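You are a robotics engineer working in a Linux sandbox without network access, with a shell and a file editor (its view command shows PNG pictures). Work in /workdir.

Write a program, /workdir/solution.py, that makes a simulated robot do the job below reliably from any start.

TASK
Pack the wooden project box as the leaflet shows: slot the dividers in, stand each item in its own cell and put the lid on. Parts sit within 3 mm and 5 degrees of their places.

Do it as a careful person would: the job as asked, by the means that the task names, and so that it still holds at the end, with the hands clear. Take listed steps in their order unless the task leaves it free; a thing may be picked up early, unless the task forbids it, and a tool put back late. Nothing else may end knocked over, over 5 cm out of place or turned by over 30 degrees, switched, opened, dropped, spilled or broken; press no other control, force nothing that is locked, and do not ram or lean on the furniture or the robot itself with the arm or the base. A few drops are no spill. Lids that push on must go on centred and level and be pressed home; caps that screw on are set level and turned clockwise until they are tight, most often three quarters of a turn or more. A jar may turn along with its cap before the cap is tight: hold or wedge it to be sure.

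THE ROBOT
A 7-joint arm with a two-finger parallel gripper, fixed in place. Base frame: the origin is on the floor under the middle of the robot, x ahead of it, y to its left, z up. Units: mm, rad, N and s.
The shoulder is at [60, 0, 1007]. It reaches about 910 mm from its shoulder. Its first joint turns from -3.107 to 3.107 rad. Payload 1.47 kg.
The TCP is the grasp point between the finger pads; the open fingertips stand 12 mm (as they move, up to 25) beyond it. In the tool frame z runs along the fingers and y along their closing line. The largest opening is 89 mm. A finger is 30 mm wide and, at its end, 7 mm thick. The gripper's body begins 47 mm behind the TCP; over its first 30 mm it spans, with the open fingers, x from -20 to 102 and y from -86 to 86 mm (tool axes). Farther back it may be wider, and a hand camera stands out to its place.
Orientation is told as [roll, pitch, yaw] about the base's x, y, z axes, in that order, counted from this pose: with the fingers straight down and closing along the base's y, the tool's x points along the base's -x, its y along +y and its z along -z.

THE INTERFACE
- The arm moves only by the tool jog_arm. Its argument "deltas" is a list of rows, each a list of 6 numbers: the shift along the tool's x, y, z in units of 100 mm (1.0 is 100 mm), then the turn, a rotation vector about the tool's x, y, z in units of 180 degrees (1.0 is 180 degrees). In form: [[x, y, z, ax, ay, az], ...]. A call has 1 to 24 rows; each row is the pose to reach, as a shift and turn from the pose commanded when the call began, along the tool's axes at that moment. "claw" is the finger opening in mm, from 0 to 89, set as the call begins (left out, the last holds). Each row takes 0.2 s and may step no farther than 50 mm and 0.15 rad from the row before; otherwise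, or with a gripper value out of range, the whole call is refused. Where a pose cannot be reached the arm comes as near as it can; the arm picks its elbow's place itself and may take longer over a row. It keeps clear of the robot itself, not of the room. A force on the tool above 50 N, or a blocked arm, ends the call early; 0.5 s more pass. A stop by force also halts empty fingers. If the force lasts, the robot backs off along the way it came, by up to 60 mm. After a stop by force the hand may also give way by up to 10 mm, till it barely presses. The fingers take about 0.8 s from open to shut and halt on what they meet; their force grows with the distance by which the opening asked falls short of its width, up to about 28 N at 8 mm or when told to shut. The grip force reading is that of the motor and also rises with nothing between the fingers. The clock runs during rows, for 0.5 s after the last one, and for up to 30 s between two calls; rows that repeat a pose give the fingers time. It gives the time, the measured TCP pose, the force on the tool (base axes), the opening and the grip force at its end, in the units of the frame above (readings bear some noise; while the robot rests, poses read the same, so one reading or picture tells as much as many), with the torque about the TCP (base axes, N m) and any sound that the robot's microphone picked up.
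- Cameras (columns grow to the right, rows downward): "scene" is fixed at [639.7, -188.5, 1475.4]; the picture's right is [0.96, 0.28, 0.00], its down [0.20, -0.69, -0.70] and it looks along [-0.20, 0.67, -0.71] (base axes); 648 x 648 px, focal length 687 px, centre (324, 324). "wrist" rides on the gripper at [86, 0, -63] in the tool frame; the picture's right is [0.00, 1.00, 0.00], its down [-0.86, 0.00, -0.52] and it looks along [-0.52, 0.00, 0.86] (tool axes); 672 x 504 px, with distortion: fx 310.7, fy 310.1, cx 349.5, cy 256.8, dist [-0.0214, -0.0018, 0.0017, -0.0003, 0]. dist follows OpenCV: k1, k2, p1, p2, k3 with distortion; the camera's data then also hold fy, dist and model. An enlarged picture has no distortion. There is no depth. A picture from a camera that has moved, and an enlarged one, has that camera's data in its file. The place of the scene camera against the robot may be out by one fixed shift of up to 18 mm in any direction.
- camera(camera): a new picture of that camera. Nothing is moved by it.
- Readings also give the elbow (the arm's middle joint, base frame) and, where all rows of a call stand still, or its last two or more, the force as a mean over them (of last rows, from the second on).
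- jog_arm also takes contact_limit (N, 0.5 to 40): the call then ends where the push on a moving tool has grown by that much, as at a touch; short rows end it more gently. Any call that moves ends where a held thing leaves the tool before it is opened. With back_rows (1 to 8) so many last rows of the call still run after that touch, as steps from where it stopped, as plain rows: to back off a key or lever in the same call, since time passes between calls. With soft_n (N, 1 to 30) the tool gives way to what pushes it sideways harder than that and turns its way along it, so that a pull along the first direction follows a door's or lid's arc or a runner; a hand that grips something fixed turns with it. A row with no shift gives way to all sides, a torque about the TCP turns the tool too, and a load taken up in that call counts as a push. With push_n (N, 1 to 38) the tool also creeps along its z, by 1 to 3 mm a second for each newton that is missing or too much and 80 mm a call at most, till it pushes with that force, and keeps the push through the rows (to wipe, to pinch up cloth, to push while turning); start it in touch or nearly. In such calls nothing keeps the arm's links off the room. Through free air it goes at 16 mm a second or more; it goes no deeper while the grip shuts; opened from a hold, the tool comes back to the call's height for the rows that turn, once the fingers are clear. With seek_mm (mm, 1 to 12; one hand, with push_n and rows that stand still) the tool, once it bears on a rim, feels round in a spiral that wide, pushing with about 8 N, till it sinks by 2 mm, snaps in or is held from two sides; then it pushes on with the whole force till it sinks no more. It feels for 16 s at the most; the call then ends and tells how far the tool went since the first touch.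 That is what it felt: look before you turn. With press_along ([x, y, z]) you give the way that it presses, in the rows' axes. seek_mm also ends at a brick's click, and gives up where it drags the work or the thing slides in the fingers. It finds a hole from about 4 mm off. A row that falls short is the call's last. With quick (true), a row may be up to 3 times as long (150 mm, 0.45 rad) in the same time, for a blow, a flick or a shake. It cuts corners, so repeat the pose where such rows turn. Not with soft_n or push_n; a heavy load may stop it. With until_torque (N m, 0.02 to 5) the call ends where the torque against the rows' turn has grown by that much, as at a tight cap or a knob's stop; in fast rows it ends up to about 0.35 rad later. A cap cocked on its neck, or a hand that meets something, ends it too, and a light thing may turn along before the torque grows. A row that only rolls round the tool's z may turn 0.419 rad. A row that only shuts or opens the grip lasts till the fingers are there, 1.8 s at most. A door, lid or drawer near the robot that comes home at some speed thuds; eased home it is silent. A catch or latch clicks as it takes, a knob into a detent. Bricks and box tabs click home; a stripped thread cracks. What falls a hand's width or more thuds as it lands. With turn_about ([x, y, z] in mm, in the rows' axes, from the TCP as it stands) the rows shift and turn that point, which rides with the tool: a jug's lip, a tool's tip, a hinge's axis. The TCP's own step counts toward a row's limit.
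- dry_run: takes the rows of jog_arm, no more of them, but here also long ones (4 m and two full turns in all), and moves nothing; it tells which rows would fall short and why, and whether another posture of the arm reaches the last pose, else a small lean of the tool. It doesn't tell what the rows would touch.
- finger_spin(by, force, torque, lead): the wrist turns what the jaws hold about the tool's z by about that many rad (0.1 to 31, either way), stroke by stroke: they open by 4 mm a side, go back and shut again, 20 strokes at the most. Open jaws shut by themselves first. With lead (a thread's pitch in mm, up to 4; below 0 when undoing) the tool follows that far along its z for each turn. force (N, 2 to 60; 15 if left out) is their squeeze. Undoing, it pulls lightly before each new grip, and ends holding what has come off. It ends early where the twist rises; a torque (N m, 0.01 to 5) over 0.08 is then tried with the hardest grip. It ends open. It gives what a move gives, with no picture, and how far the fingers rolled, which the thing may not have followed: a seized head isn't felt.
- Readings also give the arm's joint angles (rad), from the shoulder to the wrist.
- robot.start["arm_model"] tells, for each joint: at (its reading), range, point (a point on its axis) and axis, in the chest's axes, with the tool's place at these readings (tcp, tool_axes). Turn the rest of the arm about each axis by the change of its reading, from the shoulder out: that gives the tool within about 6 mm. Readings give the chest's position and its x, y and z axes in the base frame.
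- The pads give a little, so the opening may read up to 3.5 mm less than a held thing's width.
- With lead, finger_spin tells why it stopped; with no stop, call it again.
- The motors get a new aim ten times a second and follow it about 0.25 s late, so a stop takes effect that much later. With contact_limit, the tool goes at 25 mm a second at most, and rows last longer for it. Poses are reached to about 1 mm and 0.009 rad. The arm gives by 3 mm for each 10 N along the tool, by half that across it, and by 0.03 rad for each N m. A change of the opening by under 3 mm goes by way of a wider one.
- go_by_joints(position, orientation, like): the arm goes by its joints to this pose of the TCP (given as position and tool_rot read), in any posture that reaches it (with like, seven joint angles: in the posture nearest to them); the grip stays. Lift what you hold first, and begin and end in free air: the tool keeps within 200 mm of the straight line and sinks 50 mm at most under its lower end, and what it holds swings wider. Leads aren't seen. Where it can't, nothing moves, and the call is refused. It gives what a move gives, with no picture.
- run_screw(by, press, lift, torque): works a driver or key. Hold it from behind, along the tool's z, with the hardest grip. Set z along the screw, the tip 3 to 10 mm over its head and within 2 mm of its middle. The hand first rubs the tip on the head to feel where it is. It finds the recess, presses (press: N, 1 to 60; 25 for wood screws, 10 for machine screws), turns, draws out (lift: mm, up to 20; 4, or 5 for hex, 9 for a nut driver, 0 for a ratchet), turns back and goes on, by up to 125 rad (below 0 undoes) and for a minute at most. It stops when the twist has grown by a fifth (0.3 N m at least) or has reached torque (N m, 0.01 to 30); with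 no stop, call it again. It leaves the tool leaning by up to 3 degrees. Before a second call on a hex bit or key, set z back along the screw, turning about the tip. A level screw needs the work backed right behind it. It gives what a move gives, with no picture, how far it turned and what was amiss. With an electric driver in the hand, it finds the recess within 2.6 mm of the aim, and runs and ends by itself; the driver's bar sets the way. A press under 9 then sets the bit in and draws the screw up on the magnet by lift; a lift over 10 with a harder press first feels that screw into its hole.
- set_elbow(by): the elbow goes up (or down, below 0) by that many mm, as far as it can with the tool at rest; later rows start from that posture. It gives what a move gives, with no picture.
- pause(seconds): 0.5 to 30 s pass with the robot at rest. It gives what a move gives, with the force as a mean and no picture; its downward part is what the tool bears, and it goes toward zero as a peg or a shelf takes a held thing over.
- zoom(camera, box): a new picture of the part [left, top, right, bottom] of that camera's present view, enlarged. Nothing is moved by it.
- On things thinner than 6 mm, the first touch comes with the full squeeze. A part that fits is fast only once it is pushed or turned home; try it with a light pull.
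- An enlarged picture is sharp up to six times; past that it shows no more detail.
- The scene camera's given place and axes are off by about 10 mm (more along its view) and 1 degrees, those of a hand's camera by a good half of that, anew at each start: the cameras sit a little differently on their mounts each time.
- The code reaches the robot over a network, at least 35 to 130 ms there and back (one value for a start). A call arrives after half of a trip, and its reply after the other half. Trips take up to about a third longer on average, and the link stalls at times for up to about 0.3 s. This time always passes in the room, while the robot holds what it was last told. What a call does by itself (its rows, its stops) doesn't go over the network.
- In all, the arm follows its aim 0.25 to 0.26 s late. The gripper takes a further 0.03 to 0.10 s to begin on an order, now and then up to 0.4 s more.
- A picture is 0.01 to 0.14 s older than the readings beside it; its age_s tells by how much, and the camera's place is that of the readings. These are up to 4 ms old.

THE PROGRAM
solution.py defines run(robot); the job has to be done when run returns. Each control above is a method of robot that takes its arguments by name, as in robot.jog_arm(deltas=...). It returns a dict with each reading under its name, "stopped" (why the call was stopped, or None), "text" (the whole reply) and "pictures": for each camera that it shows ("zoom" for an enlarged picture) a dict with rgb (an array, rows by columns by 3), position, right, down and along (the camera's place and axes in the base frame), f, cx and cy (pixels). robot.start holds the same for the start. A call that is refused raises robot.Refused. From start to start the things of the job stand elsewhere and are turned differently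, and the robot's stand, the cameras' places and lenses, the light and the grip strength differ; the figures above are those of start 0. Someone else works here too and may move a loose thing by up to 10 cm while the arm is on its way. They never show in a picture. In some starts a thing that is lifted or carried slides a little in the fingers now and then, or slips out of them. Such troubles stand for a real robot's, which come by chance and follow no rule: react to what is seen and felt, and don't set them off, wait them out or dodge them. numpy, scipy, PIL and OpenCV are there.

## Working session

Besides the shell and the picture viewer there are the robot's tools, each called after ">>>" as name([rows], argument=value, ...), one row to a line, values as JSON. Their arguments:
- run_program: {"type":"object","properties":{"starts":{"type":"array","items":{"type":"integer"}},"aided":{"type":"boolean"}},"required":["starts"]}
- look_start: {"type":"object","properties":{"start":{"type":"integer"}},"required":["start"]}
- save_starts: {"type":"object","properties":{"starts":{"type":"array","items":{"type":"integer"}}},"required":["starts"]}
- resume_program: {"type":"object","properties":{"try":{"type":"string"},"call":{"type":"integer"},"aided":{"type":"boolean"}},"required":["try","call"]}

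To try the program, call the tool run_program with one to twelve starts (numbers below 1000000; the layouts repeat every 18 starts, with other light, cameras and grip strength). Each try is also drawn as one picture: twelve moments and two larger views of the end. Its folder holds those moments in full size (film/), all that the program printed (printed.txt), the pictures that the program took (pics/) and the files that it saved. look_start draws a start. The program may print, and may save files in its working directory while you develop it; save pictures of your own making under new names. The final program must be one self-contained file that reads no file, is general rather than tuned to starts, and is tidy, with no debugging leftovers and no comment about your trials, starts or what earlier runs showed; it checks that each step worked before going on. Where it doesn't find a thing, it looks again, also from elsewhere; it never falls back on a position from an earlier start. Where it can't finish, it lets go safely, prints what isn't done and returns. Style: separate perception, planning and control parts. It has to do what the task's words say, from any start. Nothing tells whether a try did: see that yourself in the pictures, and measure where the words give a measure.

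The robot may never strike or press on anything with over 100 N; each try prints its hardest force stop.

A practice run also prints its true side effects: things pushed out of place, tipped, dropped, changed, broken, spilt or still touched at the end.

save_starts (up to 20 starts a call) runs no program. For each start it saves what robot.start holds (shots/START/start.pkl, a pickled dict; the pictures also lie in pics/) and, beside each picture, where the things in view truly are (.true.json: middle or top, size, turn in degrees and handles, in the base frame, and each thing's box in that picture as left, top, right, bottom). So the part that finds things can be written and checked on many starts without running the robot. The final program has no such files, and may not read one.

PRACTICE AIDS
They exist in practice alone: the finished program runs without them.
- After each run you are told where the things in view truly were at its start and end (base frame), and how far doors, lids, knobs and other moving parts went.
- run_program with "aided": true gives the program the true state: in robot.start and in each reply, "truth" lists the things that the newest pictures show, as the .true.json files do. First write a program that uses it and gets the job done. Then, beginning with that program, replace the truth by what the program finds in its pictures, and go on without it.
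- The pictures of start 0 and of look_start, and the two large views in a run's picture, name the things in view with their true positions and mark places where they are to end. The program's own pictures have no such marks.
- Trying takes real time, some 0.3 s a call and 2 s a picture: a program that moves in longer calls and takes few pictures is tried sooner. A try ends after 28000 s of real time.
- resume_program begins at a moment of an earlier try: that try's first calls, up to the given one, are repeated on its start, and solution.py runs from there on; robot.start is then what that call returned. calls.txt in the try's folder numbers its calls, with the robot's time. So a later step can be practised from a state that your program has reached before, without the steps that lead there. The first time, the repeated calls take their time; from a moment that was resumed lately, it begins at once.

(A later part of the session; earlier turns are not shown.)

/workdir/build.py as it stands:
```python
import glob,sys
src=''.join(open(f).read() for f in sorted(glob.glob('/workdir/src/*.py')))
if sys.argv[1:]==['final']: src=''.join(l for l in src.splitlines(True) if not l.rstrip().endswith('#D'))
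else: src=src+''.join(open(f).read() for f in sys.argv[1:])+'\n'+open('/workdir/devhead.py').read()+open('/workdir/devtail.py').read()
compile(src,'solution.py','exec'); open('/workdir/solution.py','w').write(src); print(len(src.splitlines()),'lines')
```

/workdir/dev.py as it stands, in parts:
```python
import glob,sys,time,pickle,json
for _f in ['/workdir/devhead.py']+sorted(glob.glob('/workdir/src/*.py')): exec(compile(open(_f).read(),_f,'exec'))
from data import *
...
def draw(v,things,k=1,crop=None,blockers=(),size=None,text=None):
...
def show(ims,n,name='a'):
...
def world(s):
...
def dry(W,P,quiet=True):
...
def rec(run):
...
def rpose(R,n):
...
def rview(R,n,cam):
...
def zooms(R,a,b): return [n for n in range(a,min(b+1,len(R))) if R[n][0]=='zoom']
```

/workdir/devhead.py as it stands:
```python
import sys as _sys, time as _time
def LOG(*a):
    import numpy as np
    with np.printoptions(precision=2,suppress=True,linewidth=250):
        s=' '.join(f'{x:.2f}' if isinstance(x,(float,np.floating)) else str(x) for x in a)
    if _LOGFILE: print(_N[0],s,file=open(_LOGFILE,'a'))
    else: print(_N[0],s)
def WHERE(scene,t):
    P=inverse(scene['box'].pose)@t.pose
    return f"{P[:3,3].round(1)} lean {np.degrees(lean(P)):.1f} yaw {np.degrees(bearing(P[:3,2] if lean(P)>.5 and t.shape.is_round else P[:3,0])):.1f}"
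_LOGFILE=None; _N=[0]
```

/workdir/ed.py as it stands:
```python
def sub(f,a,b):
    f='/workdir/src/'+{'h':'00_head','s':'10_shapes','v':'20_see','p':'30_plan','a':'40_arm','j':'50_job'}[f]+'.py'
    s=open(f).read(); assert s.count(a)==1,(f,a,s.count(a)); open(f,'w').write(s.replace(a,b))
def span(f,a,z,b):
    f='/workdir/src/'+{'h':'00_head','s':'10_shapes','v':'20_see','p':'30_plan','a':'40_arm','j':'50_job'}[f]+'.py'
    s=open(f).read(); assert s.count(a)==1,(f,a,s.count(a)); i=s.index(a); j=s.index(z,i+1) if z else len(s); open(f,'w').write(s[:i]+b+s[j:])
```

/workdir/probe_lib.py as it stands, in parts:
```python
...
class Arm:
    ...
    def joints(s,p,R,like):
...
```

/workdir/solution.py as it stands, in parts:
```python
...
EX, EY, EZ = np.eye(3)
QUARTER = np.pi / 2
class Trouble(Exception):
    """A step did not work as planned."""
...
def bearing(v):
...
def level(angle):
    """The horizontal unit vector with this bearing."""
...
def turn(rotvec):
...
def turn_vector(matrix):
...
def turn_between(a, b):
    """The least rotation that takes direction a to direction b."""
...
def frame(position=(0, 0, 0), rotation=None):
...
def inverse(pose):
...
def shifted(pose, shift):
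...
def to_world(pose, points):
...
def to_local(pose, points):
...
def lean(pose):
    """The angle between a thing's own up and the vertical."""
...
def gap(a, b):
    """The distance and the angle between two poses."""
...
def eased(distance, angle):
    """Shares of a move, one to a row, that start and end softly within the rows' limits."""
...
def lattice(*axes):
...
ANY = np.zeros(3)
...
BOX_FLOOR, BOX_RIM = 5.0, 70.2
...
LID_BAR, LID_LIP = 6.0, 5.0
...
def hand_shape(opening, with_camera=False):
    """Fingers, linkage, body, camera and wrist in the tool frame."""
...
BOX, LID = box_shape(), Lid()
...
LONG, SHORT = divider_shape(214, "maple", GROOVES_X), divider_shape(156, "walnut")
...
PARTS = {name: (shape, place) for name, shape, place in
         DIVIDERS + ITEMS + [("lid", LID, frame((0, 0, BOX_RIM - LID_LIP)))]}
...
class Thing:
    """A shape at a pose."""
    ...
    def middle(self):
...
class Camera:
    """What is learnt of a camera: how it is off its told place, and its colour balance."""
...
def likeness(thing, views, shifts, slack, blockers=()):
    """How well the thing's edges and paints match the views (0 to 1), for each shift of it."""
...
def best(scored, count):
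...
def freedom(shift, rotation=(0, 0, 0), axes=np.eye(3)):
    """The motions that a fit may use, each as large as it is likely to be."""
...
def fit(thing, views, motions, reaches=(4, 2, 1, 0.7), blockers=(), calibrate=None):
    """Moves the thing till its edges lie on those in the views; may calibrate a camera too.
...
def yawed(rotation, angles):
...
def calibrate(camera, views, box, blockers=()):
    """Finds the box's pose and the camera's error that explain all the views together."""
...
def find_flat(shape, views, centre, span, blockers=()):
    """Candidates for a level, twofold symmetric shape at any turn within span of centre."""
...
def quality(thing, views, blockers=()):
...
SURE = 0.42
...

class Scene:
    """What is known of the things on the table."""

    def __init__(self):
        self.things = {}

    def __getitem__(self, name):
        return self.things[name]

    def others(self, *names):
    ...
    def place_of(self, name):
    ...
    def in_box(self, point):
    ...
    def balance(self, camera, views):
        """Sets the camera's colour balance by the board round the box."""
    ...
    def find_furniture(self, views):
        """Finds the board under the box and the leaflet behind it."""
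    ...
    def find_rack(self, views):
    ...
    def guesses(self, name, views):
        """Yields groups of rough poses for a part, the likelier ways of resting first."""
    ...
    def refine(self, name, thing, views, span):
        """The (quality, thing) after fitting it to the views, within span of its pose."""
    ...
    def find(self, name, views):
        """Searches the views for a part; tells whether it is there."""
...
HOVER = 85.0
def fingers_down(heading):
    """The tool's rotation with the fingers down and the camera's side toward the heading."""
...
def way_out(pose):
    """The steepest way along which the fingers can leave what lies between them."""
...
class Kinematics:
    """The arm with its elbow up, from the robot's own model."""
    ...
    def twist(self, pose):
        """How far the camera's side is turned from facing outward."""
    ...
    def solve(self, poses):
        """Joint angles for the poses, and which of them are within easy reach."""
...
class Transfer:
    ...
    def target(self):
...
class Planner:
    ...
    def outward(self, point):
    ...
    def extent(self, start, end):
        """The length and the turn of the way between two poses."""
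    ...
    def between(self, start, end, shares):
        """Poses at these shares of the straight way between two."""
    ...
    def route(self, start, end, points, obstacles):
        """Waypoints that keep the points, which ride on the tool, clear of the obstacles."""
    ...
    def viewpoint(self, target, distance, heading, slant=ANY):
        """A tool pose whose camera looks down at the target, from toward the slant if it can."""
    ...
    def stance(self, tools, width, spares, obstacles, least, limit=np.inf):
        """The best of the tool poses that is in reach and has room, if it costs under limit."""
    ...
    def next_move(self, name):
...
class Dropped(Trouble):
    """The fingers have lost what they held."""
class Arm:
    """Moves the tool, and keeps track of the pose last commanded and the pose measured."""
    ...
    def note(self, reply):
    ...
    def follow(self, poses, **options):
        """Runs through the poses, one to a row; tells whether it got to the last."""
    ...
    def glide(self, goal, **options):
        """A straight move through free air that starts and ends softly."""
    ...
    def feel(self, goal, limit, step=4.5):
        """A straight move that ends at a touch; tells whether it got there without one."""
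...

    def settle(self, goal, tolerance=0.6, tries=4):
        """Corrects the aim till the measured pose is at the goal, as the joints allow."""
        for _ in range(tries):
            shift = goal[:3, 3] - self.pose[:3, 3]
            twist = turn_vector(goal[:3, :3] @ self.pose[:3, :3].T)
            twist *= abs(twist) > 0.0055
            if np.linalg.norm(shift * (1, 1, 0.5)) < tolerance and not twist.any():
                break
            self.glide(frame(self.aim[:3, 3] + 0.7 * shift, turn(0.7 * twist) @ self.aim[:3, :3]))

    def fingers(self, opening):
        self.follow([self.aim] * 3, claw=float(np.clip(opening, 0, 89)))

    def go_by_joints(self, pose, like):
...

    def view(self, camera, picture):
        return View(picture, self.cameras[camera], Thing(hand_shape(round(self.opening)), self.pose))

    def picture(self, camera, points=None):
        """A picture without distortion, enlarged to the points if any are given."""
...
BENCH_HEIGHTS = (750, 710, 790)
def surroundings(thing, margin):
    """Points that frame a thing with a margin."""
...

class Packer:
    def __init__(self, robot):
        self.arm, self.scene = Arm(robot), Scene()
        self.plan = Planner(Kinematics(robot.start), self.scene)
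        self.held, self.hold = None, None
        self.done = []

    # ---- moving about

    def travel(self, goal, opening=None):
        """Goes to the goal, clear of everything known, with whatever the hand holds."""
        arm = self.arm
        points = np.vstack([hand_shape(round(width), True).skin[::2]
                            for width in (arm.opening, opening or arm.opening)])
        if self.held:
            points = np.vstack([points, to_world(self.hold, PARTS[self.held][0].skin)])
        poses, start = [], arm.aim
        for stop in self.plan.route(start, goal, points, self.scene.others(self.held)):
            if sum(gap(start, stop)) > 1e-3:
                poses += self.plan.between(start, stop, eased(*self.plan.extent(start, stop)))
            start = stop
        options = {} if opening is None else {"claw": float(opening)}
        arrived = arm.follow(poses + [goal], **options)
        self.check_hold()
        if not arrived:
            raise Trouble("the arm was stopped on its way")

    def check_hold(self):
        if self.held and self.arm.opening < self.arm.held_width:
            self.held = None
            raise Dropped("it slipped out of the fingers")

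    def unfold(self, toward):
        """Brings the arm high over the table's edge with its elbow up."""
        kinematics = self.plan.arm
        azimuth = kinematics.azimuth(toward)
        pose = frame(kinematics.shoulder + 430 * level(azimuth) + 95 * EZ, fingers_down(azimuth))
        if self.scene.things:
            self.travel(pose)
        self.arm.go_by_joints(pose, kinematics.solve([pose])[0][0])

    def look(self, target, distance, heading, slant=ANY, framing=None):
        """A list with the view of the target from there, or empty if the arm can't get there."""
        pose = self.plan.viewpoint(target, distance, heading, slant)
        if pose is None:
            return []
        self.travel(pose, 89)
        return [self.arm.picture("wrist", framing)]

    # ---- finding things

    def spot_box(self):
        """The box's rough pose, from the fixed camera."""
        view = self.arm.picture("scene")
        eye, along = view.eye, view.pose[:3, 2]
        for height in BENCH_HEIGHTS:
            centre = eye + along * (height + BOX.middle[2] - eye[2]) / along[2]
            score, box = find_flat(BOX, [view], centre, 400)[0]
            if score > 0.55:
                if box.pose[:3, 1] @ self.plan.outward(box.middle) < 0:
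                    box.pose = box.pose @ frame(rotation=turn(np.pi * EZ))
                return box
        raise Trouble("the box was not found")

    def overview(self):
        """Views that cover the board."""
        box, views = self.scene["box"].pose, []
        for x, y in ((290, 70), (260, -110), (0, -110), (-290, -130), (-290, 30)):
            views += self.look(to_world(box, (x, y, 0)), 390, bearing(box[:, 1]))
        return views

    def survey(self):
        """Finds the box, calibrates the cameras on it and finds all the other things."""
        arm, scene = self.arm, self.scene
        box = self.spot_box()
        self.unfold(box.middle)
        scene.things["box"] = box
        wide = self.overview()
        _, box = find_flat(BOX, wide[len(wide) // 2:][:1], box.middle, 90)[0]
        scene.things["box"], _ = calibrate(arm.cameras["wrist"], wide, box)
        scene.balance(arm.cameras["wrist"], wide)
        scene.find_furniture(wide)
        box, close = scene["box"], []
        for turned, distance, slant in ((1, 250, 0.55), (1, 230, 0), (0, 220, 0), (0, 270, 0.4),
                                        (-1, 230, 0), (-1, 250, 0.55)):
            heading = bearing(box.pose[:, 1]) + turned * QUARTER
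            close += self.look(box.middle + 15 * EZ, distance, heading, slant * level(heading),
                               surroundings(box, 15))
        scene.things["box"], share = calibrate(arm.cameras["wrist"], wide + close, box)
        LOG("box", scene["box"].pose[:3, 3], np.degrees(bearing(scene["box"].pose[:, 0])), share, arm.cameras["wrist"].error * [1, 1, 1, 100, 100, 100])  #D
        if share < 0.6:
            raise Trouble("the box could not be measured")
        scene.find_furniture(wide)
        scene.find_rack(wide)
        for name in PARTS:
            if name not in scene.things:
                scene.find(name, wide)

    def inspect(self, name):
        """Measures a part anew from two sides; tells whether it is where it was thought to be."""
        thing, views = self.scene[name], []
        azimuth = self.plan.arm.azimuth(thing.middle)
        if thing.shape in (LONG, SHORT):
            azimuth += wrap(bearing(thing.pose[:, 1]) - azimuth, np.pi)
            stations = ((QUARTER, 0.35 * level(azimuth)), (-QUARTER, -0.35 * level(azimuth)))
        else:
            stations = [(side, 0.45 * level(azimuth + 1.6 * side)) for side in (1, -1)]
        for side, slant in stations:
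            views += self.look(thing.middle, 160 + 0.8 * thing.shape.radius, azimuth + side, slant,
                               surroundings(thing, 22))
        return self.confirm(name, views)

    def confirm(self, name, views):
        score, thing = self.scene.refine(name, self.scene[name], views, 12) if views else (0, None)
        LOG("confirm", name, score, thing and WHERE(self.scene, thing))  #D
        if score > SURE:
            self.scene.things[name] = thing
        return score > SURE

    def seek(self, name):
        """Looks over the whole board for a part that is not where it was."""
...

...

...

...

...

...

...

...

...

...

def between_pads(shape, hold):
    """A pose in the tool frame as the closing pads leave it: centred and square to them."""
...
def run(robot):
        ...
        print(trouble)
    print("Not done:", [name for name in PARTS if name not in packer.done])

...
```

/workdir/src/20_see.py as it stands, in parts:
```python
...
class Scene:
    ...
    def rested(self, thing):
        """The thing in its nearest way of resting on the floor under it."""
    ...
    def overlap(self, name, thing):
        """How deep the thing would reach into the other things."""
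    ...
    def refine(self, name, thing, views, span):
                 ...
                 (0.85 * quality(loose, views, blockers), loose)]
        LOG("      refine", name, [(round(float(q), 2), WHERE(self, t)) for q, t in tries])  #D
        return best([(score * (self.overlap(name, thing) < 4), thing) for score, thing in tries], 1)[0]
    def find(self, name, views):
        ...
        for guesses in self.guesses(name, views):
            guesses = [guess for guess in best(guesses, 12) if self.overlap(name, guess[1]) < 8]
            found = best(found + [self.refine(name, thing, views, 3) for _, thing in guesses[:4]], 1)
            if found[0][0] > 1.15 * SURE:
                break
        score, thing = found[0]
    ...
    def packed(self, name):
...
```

```bash
cd /workdir && python3 - <<'EOF'
from ed import *
sub('v','''            guesses = [guess for guess in best(guesses, 12) if self.overlap(name, guess[1]) < 8]
            found = best(found + [self.refine(name, thing, views, 3) for _, thing in guesses[:4]], 1)
''','''            guesses = [guess for guess in best(guesses, 12) if self.overlap(name, guess[1]) < 8]
            found = best(found + [self.refine(name, thing, views, 3) for score, thing in guesses[:4]
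                                  if score > max(0.7 * guesses[0][0], 0.5 * SURE)], 1)
''')
sub('v','''class Scene:''','''def fit_in_hand(thing, views, tool):
    """The (quality, thing) of a held thing, which may have slid or swung between the pads."""
    steps, found = np.arange(-15, 16, 1.5), []
    shifts = lattice(steps, [0], steps) @ tool[:3, :3].T
    for pitch in np.radians(range(-40, 41, 5)):
        pose = tool @ frame(rotation=turn(pitch * EY)) @ inverse(tool) @ thing.pose
        score = likeness(Thing(thing.shape, pose), views, shifts, 1.0)
        found.append((score.max(), Thing(thing.shape, shifted(pose, shifts[score.argmax()]))))
    motions = freedom((2, 0.3, 2), (0.005, 0.05, 0.02), tool[:3, :3])
    fits = [fit(start, views, motions, (3, 2, 1, 0.7))[0] for start in (thing, best(found, 1)[0][1])]
    return best([(trust * quality(seen, views), seen) for trust, seen in zip((1, 0.9), fits)], 1)[0]


class Scene:''')
sub('a','''    def view(self''','''    def raise_elbow(self):
        if abs(self.joints[2]) > 0.4:
            LOG("elbow before", self.joints)  #D
            self.note(self.robot.set_elbow(by=200))
            LOG("elbow after", self.joints, (self.pose - self.aim)[:3, 3])  #D

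    def view(self''')
span('a','    def settle(','    def fingers(','''    def settle(self, goal):
        """Tries aims round the goal till the measured pose is over it, as the joints allow."""
        for _ in range(6):
            off = (goal - self.pose)[:3, 3] * (1, 1, 0)
            if np.linalg.norm(off) < 0.8:
                break
            self.follow([shifted(self.aim, 0.6 * off)] * 2)

''')
span('j','class Packer:','def between_pads','''class Packer:
    def __init__(self, robot):
        self.arm, self.scene = Arm(robot), Scene()
        self.plan = Planner(Kinematics(robot.start), self.scene)
        self.held, self.hold, self.hold_as_seen = None, None, None

    # ---- moving about

    def travel(self, goal, opening=None):
        """Goes to the goal, clear of everything known, with whatever the hand holds."""
        arm = self.arm
        points = np.vstack([hand_shape(round(width), True).skin[::2]
                            for width in (arm.opening, opening or arm.opening)])
        if self.held:
            points = np.vstack([points, to_world(self.hold, PARTS[self.held][0].skin)])
        poses, start = [], arm.aim
        for stop in self.plan.route(start, goal, points, self.scene.others(self.held)):
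            if sum(gap(start, stop)) > 1e-3:
                poses += self.plan.between(start, stop, eased(*self.plan.extent(start, stop)))
            start = stop
        options = {} if opening is None else {"claw": float(opening)}
        arrived = arm.follow(poses + [goal], **options)
        self.check_hold()
        if not arrived:
            raise Trouble("the arm was stopped on its way")

    def check_hold(self):
        if self.held and self.arm.opening < self.arm.held_width:
            self.scene.things[self.held] = self.scene.rested(self.carried)
            self.arm.picture("scene", surroundings(self.scene[self.held], 150))  #D
            self.held = None
            raise Dropped("it slipped out of the fingers")

    @property
    def carried(self):
        return Thing(PARTS[self.held][0], self.arm.pose @ self.hold)

    def unfold(self, toward):
        """Brings the arm high over the table's edge with its elbow up."""
        kinematics = self.plan.arm
        azimuth = kinematics.azimuth(toward)
        pose = frame(kinematics.shoulder + 430 * level(azimuth) + 95 * EZ, fingers_down(azimuth))
        self.arm.go_by_joints(pose, kinematics.solve([pose])[0][0])

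    def look(self, target, distance, heading, slant=ANY, framing=None):
        """A list with the view of the target from there, or empty if the arm can't get there."""
        pose = self.plan.viewpoint(target, distance, heading, slant)
        if pose is None:
            return []
        self.travel(pose, 89)
        return [self.arm.picture("wrist", framing)]

    def look_twice(self, target, distance, slant, framing=None):
        """Views of the target from two opposite sides, with little turning of the wrist."""
        kinematics = self.plan.arm
        heading = kinematics.azimuth(target) + np.clip(kinematics.twist(self.arm.aim), -1.6, 1.6)
        return (self.look(target, distance, heading, slant, framing)
                + self.look(target, distance, heading, -slant, framing))

    # ---- finding things

    def facing_robot(self, box):
        """The box with its front toward the robot."""
        away = box.pose[:3, 1] @ self.plan.outward(box.middle) > 0
        return box if away else Thing(BOX, box.pose @ frame(rotation=turn(np.pi * EZ)))

    def spot_box(self):
        """The box's rough pose, from the fixed camera."""
        view = self.arm.picture("scene")
        eye, along = view.eye, view.pose[:3, 2]
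        for height in BENCH_HEIGHTS:
            centre = eye + along * (height + BOX.middle[2] - eye[2]) / along[2]
            score, box = find_flat(BOX, [view], centre, 400)[0]
            if score > 0.55:
                return self.facing_robot(box)
        raise Trouble("the box was not found")

    def overview(self):
        """Views that cover the board."""
        box, views = self.scene["box"].pose, []
        for x, y in ((290, 70), (260, -110), (0, -110), (-290, -130), (-290, 30)):
            views += self.look(to_world(box, (x, y, 0)), 390, bearing(box[:, 1]))
        return views

    def survey(self):
        """Finds the box, calibrates the cameras on it and finds all the other things."""
        arm, scene = self.arm, self.scene
        box = self.spot_box()
        self.unfold(box.middle)
        scene.things["box"] = box
        wide = self.overview()
        box = self.facing_robot(find_flat(BOX, wide[len(wide) // 2:][:1], box.middle, 90)[0][1])
        scene.things["box"], _ = calibrate(arm.cameras["wrist"], wide, box)
        scene.balance(arm.cameras["wrist"], wide)
        scene.find_furniture(wide)
        box, close = scene["box"], []
        for turned, distance, slant in ((1, 250, 0.55), (1, 230, 0), (0, 220, 0), (0, 270, 0.4),
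                                        (-1, 230, 0), (-1, 250, 0.55)):
            heading = bearing(box.pose[:, 1]) + turned * QUARTER
            close += self.look(box.middle + 15 * EZ, distance, heading, slant * level(heading),
                               surroundings(box, 15))
        scene.things["box"], share = calibrate(arm.cameras["wrist"], wide + close, box)
        arm.picture("scene", surroundings(scene["box"], 50))  #D
        LOG("box", scene["box"].pose[:3, 3], np.degrees(bearing(scene["box"].pose[:, 0])), share, arm.cameras["wrist"].error * [1, 1, 1, 100, 100, 100], len(wide), len(close))  #D
        if share < 0.6:
            raise Trouble("the box could not be measured")
        scene.find_furniture(wide)
        scene.find_rack(wide)
        for name in PARTS:
            if name not in scene.things:
                scene.find(name, wide)

    def confirm(self, name, views):
        """Measures a part anew; tells whether it is about where it was thought to be."""
        score, thing = self.scene.refine(name, self.scene[name], views, 12) if views else (0, None)
        LOG("confirm", name, len(views), score, thing and WHERE(self.scene, thing))  #D
        if score > SURE:
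            self.scene.things[name] = thing
        return score > SURE

    def glance(self, name):
        """Confirms a part from where the hand is."""
        return self.confirm(name, [self.arm.picture("wrist", surroundings(self.scene[name], 22))])

    def inspect(self, name):
        """Confirms a part from two sides."""
        thing = self.scene[name]
        if thing.shape in (LONG, SHORT):
            across = level(bearing(thing.pose[:, 0]) + QUARTER)
        else:
            across = np.cross(EZ, self.plan.outward(thing.middle))
        return self.confirm(name, self.look_twice(thing.middle, 170 + 0.7 * thing.shape.radius,
                                                  0.38 * across, surroundings(thing, 22)))

    def locate(self, name):
        """Makes sure where a part is; if it has gone, looks round there and then everywhere."""
        scene, searches = self.scene, [self.overview, self.overview]
        if name in scene.things:
            if self.inspect(name):
                return
            last = scene[name].middle
            across = 0.3 * np.cross(EZ, self.plan.outward(last))
            searches.insert(0, functools.partial(self.look_twice, last, 290, across))
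        for look_round in searches:
            views = look_round()
            scene.things.pop(name, None)
            if scene.find(name, views) and self.inspect(name):
                return
        raise Trouble("it was not found")

    # ---- handling things

    def pick(self, name, move):
        """Takes a part up."""
        arm, scene = self.arm, self.scene
        thing, tool, out = scene[name], move.pick.tool, way_out(move.pick.tool)
        LOG("move", name, "w", move.grip.width, "tilt", np.degrees(np.arccos(min(1, -tool[2, 2]))), np.degrees(np.arccos(min(1, -move.place.tool[2, 2]))), "cost", move.cost, "to", WHERE(scene, Thing(thing.shape, move.target)))  #D
        self.travel(shifted(tool, HOVER * out), move.pick.opening)
        if not self.glance(name) or np.linalg.norm(scene[name].middle - thing.middle) > 4:
            raise Trouble("it is not where it was")
        if thing.stands and scene[name].stands:
            thing, tool = scene[name], shifted(tool, scene[name].middle - thing.middle)
        scene.things[name] = thing
        arm.glide(shifted(tool, 35 * out))
        if not arm.feel(tool, 5) and gap(arm.pose, tool)[0] > 2.5:
            raise Trouble("the fingers met something")
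        arm.fingers(0)
        LOG("grip", name, arm.opening, move.grip.width)  #D
        if not max(move.grip.width - 6, 0.2) < arm.opening < move.grip.width + 3:
            arm.fingers(move.pick.opening)
            raise Trouble("the fingers did not close on it")
        self.held, arm.held_width = name, arm.opening / 2
        self.hold = between_pads(thing.shape, inverse(arm.pose) @ thing.pose)
        self.hold_as_seen = None
        self.review_hold()
        arm.glide(shifted(arm.aim, HOVER * EZ))
        self.check_hold()

    def review_hold(self):
        """Looks whether the held part has moved in the fingers, and notes by how much."""
        arm, thing = self.arm, self.carried
        views = [arm.picture("wrist", surroundings(thing, 18))]
        if thing.shape in (LONG, SHORT): arm.picture("scene", np.r_[surroundings(thing, 45), surroundings(self.scene["box"], 45) if self.scene.in_box(thing.middle) else thing.skin])  #D
        score, seen = fit_in_hand(thing, views, arm.pose)
        seen, before = inverse(arm.pose) @ seen.pose, self.hold_as_seen
        slide = seen @ inverse(self.hold if before is None else before)
        skin = to_world(self.hold, thing.shape.skin)
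        moved = np.linalg.norm(to_world(slide, skin) - skin, axis=1).max()
        LOG("hold", self.held, score, "moved", moved, (slide @ self.hold - self.hold)[:3, 3], np.degrees(turn_vector(slide[:3, :3])))  #D
        if thing.shape in (LONG, SHORT): moved = 0  #D
        if moved > (4.5 if before is None else 1.5) and score > 0.25:
            self.hold, self.hold_as_seen = slide @ self.hold, seen
            LOG("SLID", self.held)  #D
        elif before is None:
            self.hold_as_seen = seen

    def tool_for(self, planned, target):
        """The tool's pose, near the planned one, that puts the held part at the target."""
        wanted = planned @ self.hold
        if PARTS[self.held][0].is_round:
            rotation = turn_between(wanted[:3, 2], target[:3, 2]) @ wanted[:3, :3]
        else:
            rotation = max(yawed(target[:3, :3], (0, np.pi)), key=lambda r: r[:, 0] @ wanted[:3, 0])
        return frame(target[:3, 3], rotation) @ inverse(self.hold)

    def stand(self, tool):
        """Lowers the held part till it touches; tells whether that was at the tool's pose."""
        arm = self.arm
        if arm.feel(shifted(tool, 5 * EZ), 5):
            arm.feel(shifted(tool, -6 * EZ), 2.5, 1.3)
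        self.check_hold()
        LOG("stand", (arm.pose - tool)[:3, 3])  #D
        if arm.pose[2, 3] > tool[2, 3] + 12:
            return False
        arm.settle(tool)
        return True

    def work_home(self, tool):
        """Lowers the held part into its seat, wiggling it where it catches, and presses it home."""
        arm, is_lid = self.arm, self.held == "lid"
        depth, play = (LID_LIP, LID_LIP / 2) if is_lid else (BOX_RIM - BOX_FLOOR, 6)
        along, across = (tool @ self.hold)[:3, :2].T
        arm.glide(shifted(tool, (depth + 6) * EZ))
        home = tool
        for x, y in ((0, 0), (0, 0), (1.2, 0), (-1.2, 0), (0, 1.4), (0, -1.4), (2.4, 0), (-2.4, 0), (0, 0)):
            arm.feel(shifted(home, -4 * EZ), 3, 2)
            self.check_hold()
            left = arm.pose[2, 3] - tool[2, 3]
            LOG("work", to_local(tool, arm.pose[:3, 3]), left)  #D
            if left < play:
                pressed = not arm.feel(shifted(home, -14 * EZ), 14 if is_lid else 7, 1.2)
                LOG("pressed", pressed, to_local(tool, arm.pose[:3, 3]), arm.force)  #D
                return pressed
            home = shifted(tool, x * along + y * across)
            resting = shifted(home, (left - 1.5) * EZ)
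            arm.follow([shifted(resting, level(angle)) for angle in np.linspace(0, 2 * np.pi, 9)]
                       + [resting])
        return False

    def set_down(self, stance, target):
        """Puts the held part at the target and lets go; tells whether it would go there."""
        arm, is_round = self.arm, PARTS[self.held][0].is_round
        for _ in range(2):
            self.travel(shifted(self.tool_for(stance.tool, target), HOVER * EZ))
            self.review_hold()
            tool = self.tool_for(stance.tool, target)
            if gap(arm.aim, shifted(tool, HOVER * EZ))[0] > 0.1:
                self.travel(shifted(tool, HOVER * EZ))
            if self.stand(tool) if is_round else self.work_home(tool):
                self.let_go(stance.opening)
                return True
            arm.glide(shifted(tool, HOVER * EZ))
        return False

    def let_go(self, opening):
        arm = self.arm
        self.scene.things[self.held] = self.scene.rested(self.carried)
        self.held = None
        arm.fingers(opening)
        arm.glide(shifted(arm.aim, HOVER * way_out(arm.aim)))

    def move(self, name):
        """Makes a part's next move; where it does not go in, it is put back."""
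        origin, move = self.scene[name].pose, self.plan.next_move(name)
        self.pick(name, move)
        if not self.set_down(move.place, move.target):
            self.set_down(move.pick, origin)
            raise Trouble("it met something on the way down")

    def withdraw(self):
        """Sets down what the hand still holds and raises the hand clear of the things."""
        arm, floor = self.arm, self.scene["box"].pose[2, 3]
        if self.held:
            arm.feel(shifted(arm.aim, (floor - arm.aim[2, 3]) * EZ), 3)
            self.let_go(arm.opening + 8)
        if arm.aim[2, 3] < floor + 130:
            arm.glide(shifted(arm.aim, (floor + 140 - arm.aim[2, 3]) * EZ))

    def pack(self, name):
        """Moves a part, by as many moves as it takes, till it is seen in its place."""
        scene = self.scene
        if name not in scene.things or not scene[name].stands:
            self.locate(name)
        for _ in range(6):
            DUMP(self)  #D
            if scene.packed(name):
                return
            try:
                self.arm.raise_elbow()
                self.move(name)
                if scene[name].stands and self.glance(name) and scene.packed(name):
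                    return
            except Trouble as trouble:
                print(f"{name}: {trouble}")
                LOG("TROUBLE", name, trouble)  #D
                self.withdraw()
            self.locate(name)
        if not scene.packed(name):
            raise Trouble("it is not in its place")

    def run(self):
        self.survey()
        for name in PARTS:
            try:  #D
                self.pack(name)  #D
            except Trouble as trouble:  #D
                LOG("FAILED", name, trouble)  #D
            continue  #D
            self.pack(name)


''')
sub('j','if name not in packer.done]','if not packer.scene.packed(name)]')
sub('v','''        LOG("      refine"''','''        LOG("   refine"''')
s=open('devhead.py').read()
s+='''
def DUMP(p):
    import pickle
    if _LOGFILE: pickle.dump((_N[0],{n:t.pose for n,t in p.scene.things.items()},{n:(c.error,c.gain) for n,c in p.arm.cameras.items()}),open('state.pkl','ab'))
'''
s=s.replace('''return f"{P[:3,3].round(1)} lean''','''return f"[{P[0,3]:.1f} {P[1,3]:.1f} {P[2,3]:.1f}] lean''')
open('devhead.py','w').write(s)
EOF
python3 build.py; python3 -m pyflakes solution.py 2>&1 | head; cat > k.py <<'EOF'
from dev import *
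R=rec('007_start8')
cam=Camera(5,.01); cam.error=np.array([-2.54,-0.35,-1.74,.0065,-.0079,0])
W=Scene(); W.things['box']=Thing(BOX,frame([621.98,261.26,749.84],turn(np.radians(134.95)*EZ)))
wide=[rview(R,n,cam) for n in zooms(R,3,12)]; W.balance(cam,wide)
for n,k,h in (('red bottle',197,85),('cream spool',262,85),('teal spool',317,85),('leather stamp',389,85),('lid',416,27),('long divider 1',48,87)):
    v=rview(R,k,cam); t=Thing(PARTS[n][0],shifted(W.place_of(n),h*EZ)); P=rpose(R,k)[0]
    for d in ((0,0,0,0),(6,0,4,.2)):
        t0=time.time(); q,s=fit_in_hand(Thing(t.shape,P@frame(d[:3],turn(d[3]*EY))@inverse(P)@t.pose),[v],P)
        print(n,round(q,2),to_local(P,s.pose[:3,3])-to_local(P,t.pose[:3,3]),round(np.degrees(lean(s.pose)),1),round(time.time()-t0,2))
EOF
python3 k.py
```

```text
1710 lines
python3.13: No module named pyflakes
red bottle 0.48 [ 0.    0.47 -0.35] 1.3 0.18
red bottle 0.39 [  4.1    0.28 -10.72] 12.3 0.05
cream spool 0.45 [-3.4   0.16 -0.4 ] 3.7 0.15
cream spool 0.42 [-3.89  0.21  0.85] 1.9 0.06
teal spool 0.32 [-0.61  0.66 -1.28] 0.5 0.14
teal spool 0.3 [34.48 -0.07  3.21] 36.9 0.09
leather stamp 0.4 [-0.33  0.14 -2.01] 0.2 0.15
leather stamp 0.36 [-0.52  0.14 -1.56] 0.5 0.06
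lid 0.56 [-0.98  0.45  0.07] 0.2 0.1
lid 0.5 [-1.27  0.55  0.11] 0.3 0.08
long divider 1 0.74 [-0.14  0.03  0.15] 0.3 0.06
long divider 1 0.71 [13.81  0.07  4.18] 13.6 0.04
```

```bash
cd /workdir && cat > k.py <<'EOF'
from dev import *
R=rec('007_start8')
cam=Camera(5,.01); cam.error=np.array([-2.54,-0.35,-1.74,.0065,-.0079,0])
W=Scene(); W.things['box']=Thing(BOX,frame([621.98,261.26,749.84],turn(np.radians(134.95)*EZ)))
wide=[rview(R,n,cam) for n in zooms(R,3,12)]; W.balance(cam,wide)
ims=[]
for n,k in (('red bottle',197),('black bottle',246),('cream spool',262),('teal spool',317),('edge slicker',333),('beeswax stick',353),('rivet tin',369),('leather stamp',389)):
    v=rview(R,k,cam); t=Thing(PARTS[n][0],shifted(W.place_of(n),85*EZ))
    im=draw(v,[t],1); im[v.free==0]//=2; im[v.free==0,2]+=60; ims.append(cv2.resize(im[:,130:540],None,fx=.8,fy=.8,interpolation=cv2.INTER_AREA))
show(ims,4)
EOF
python3 k.py
```

```text
(no output)
```

View /workdir/v/a.png

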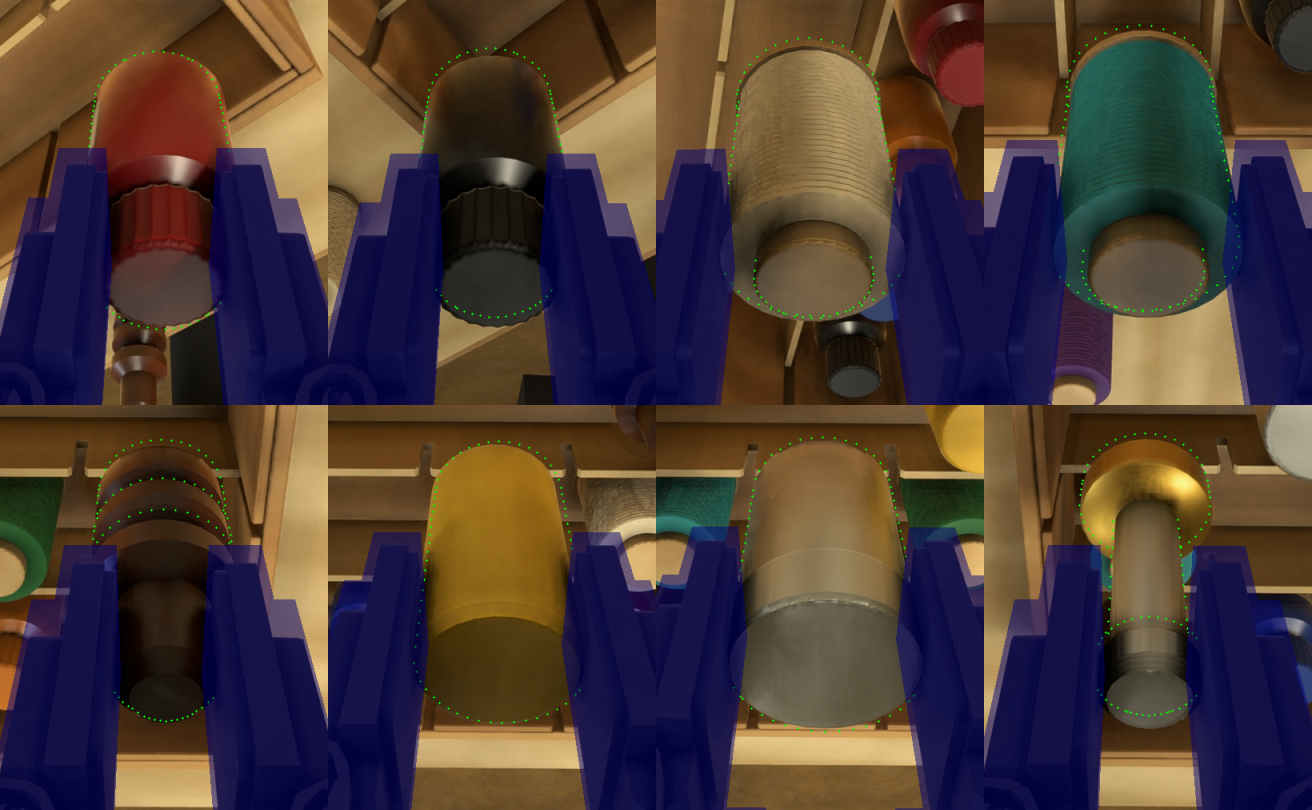

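```bash
cd /workdir && python3 - <<'EOF'
from ed import *
span('v','def fit_in_hand(','class Scene:','''def fit_in_hand(thing, views, tool):
    """The (quality, thing) of a held thing, which may have slid or swung between the pads."""
    steps = np.arange(-15, 16, 1.5)
    shifts = lattice(steps, [0], steps) @ tool[:3, :3].T
    score = likeness(thing, views, shifts, 1.0) * (1 - np.linalg.norm(shifts, axis=1) / 60)
    thing, _ = fit(Thing(thing.shape, shifted(thing.pose, shifts[score.argmax()])), views,
                   freedom((2, 0.3, 2), (0.005, 0.04, 0.02), tool[:3, :3]), (3, 2, 1, 0.7))
    return quality(thing, views), thing


''')
sub('j','(4.5 if before is None else 1.5)','(5 if before is None else 3)')
EOF
python3 build.py; python3 k.py; python3 -c "
from dev import *
for s in (8,3):
    W=world(s); dry(W,Planner(Kinematics(start(s)),W))
print(eased(85,0)*85, eased(0.1,0))
"
```

```text
1707 lines
  lid              w 23 g 0.70 | tilt 30 roll -0 tw -7 op 41 c 0.41 | tilt 30 roll -0 tw -25 op 33 c 0.43 | [0.0 0.0 65.2] lean 0.0 yaw -0.0 0.9s
  orange bottle    w 32 g 1.20 | tilt 32 roll 0 tw 54 op 50 c 0.71 | tilt 60 roll -0 tw -54 op 42 c 1.72 | [-327.0 -20.0 0.0] lean 0.0 yaw 55.0 3.4s
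  lid              w 23 g 0.52 | tilt 10 roll -0 tw -19 op 41 c 0.05 | tilt 10 roll -0 tw 62 op 33 c 0.14 | [0.0 0.0 65.2] lean 0.0 yaw 0.0 0.4s
[ 4.72 18.89 42.5  66.11 80.28 85.  ] [1.]
```

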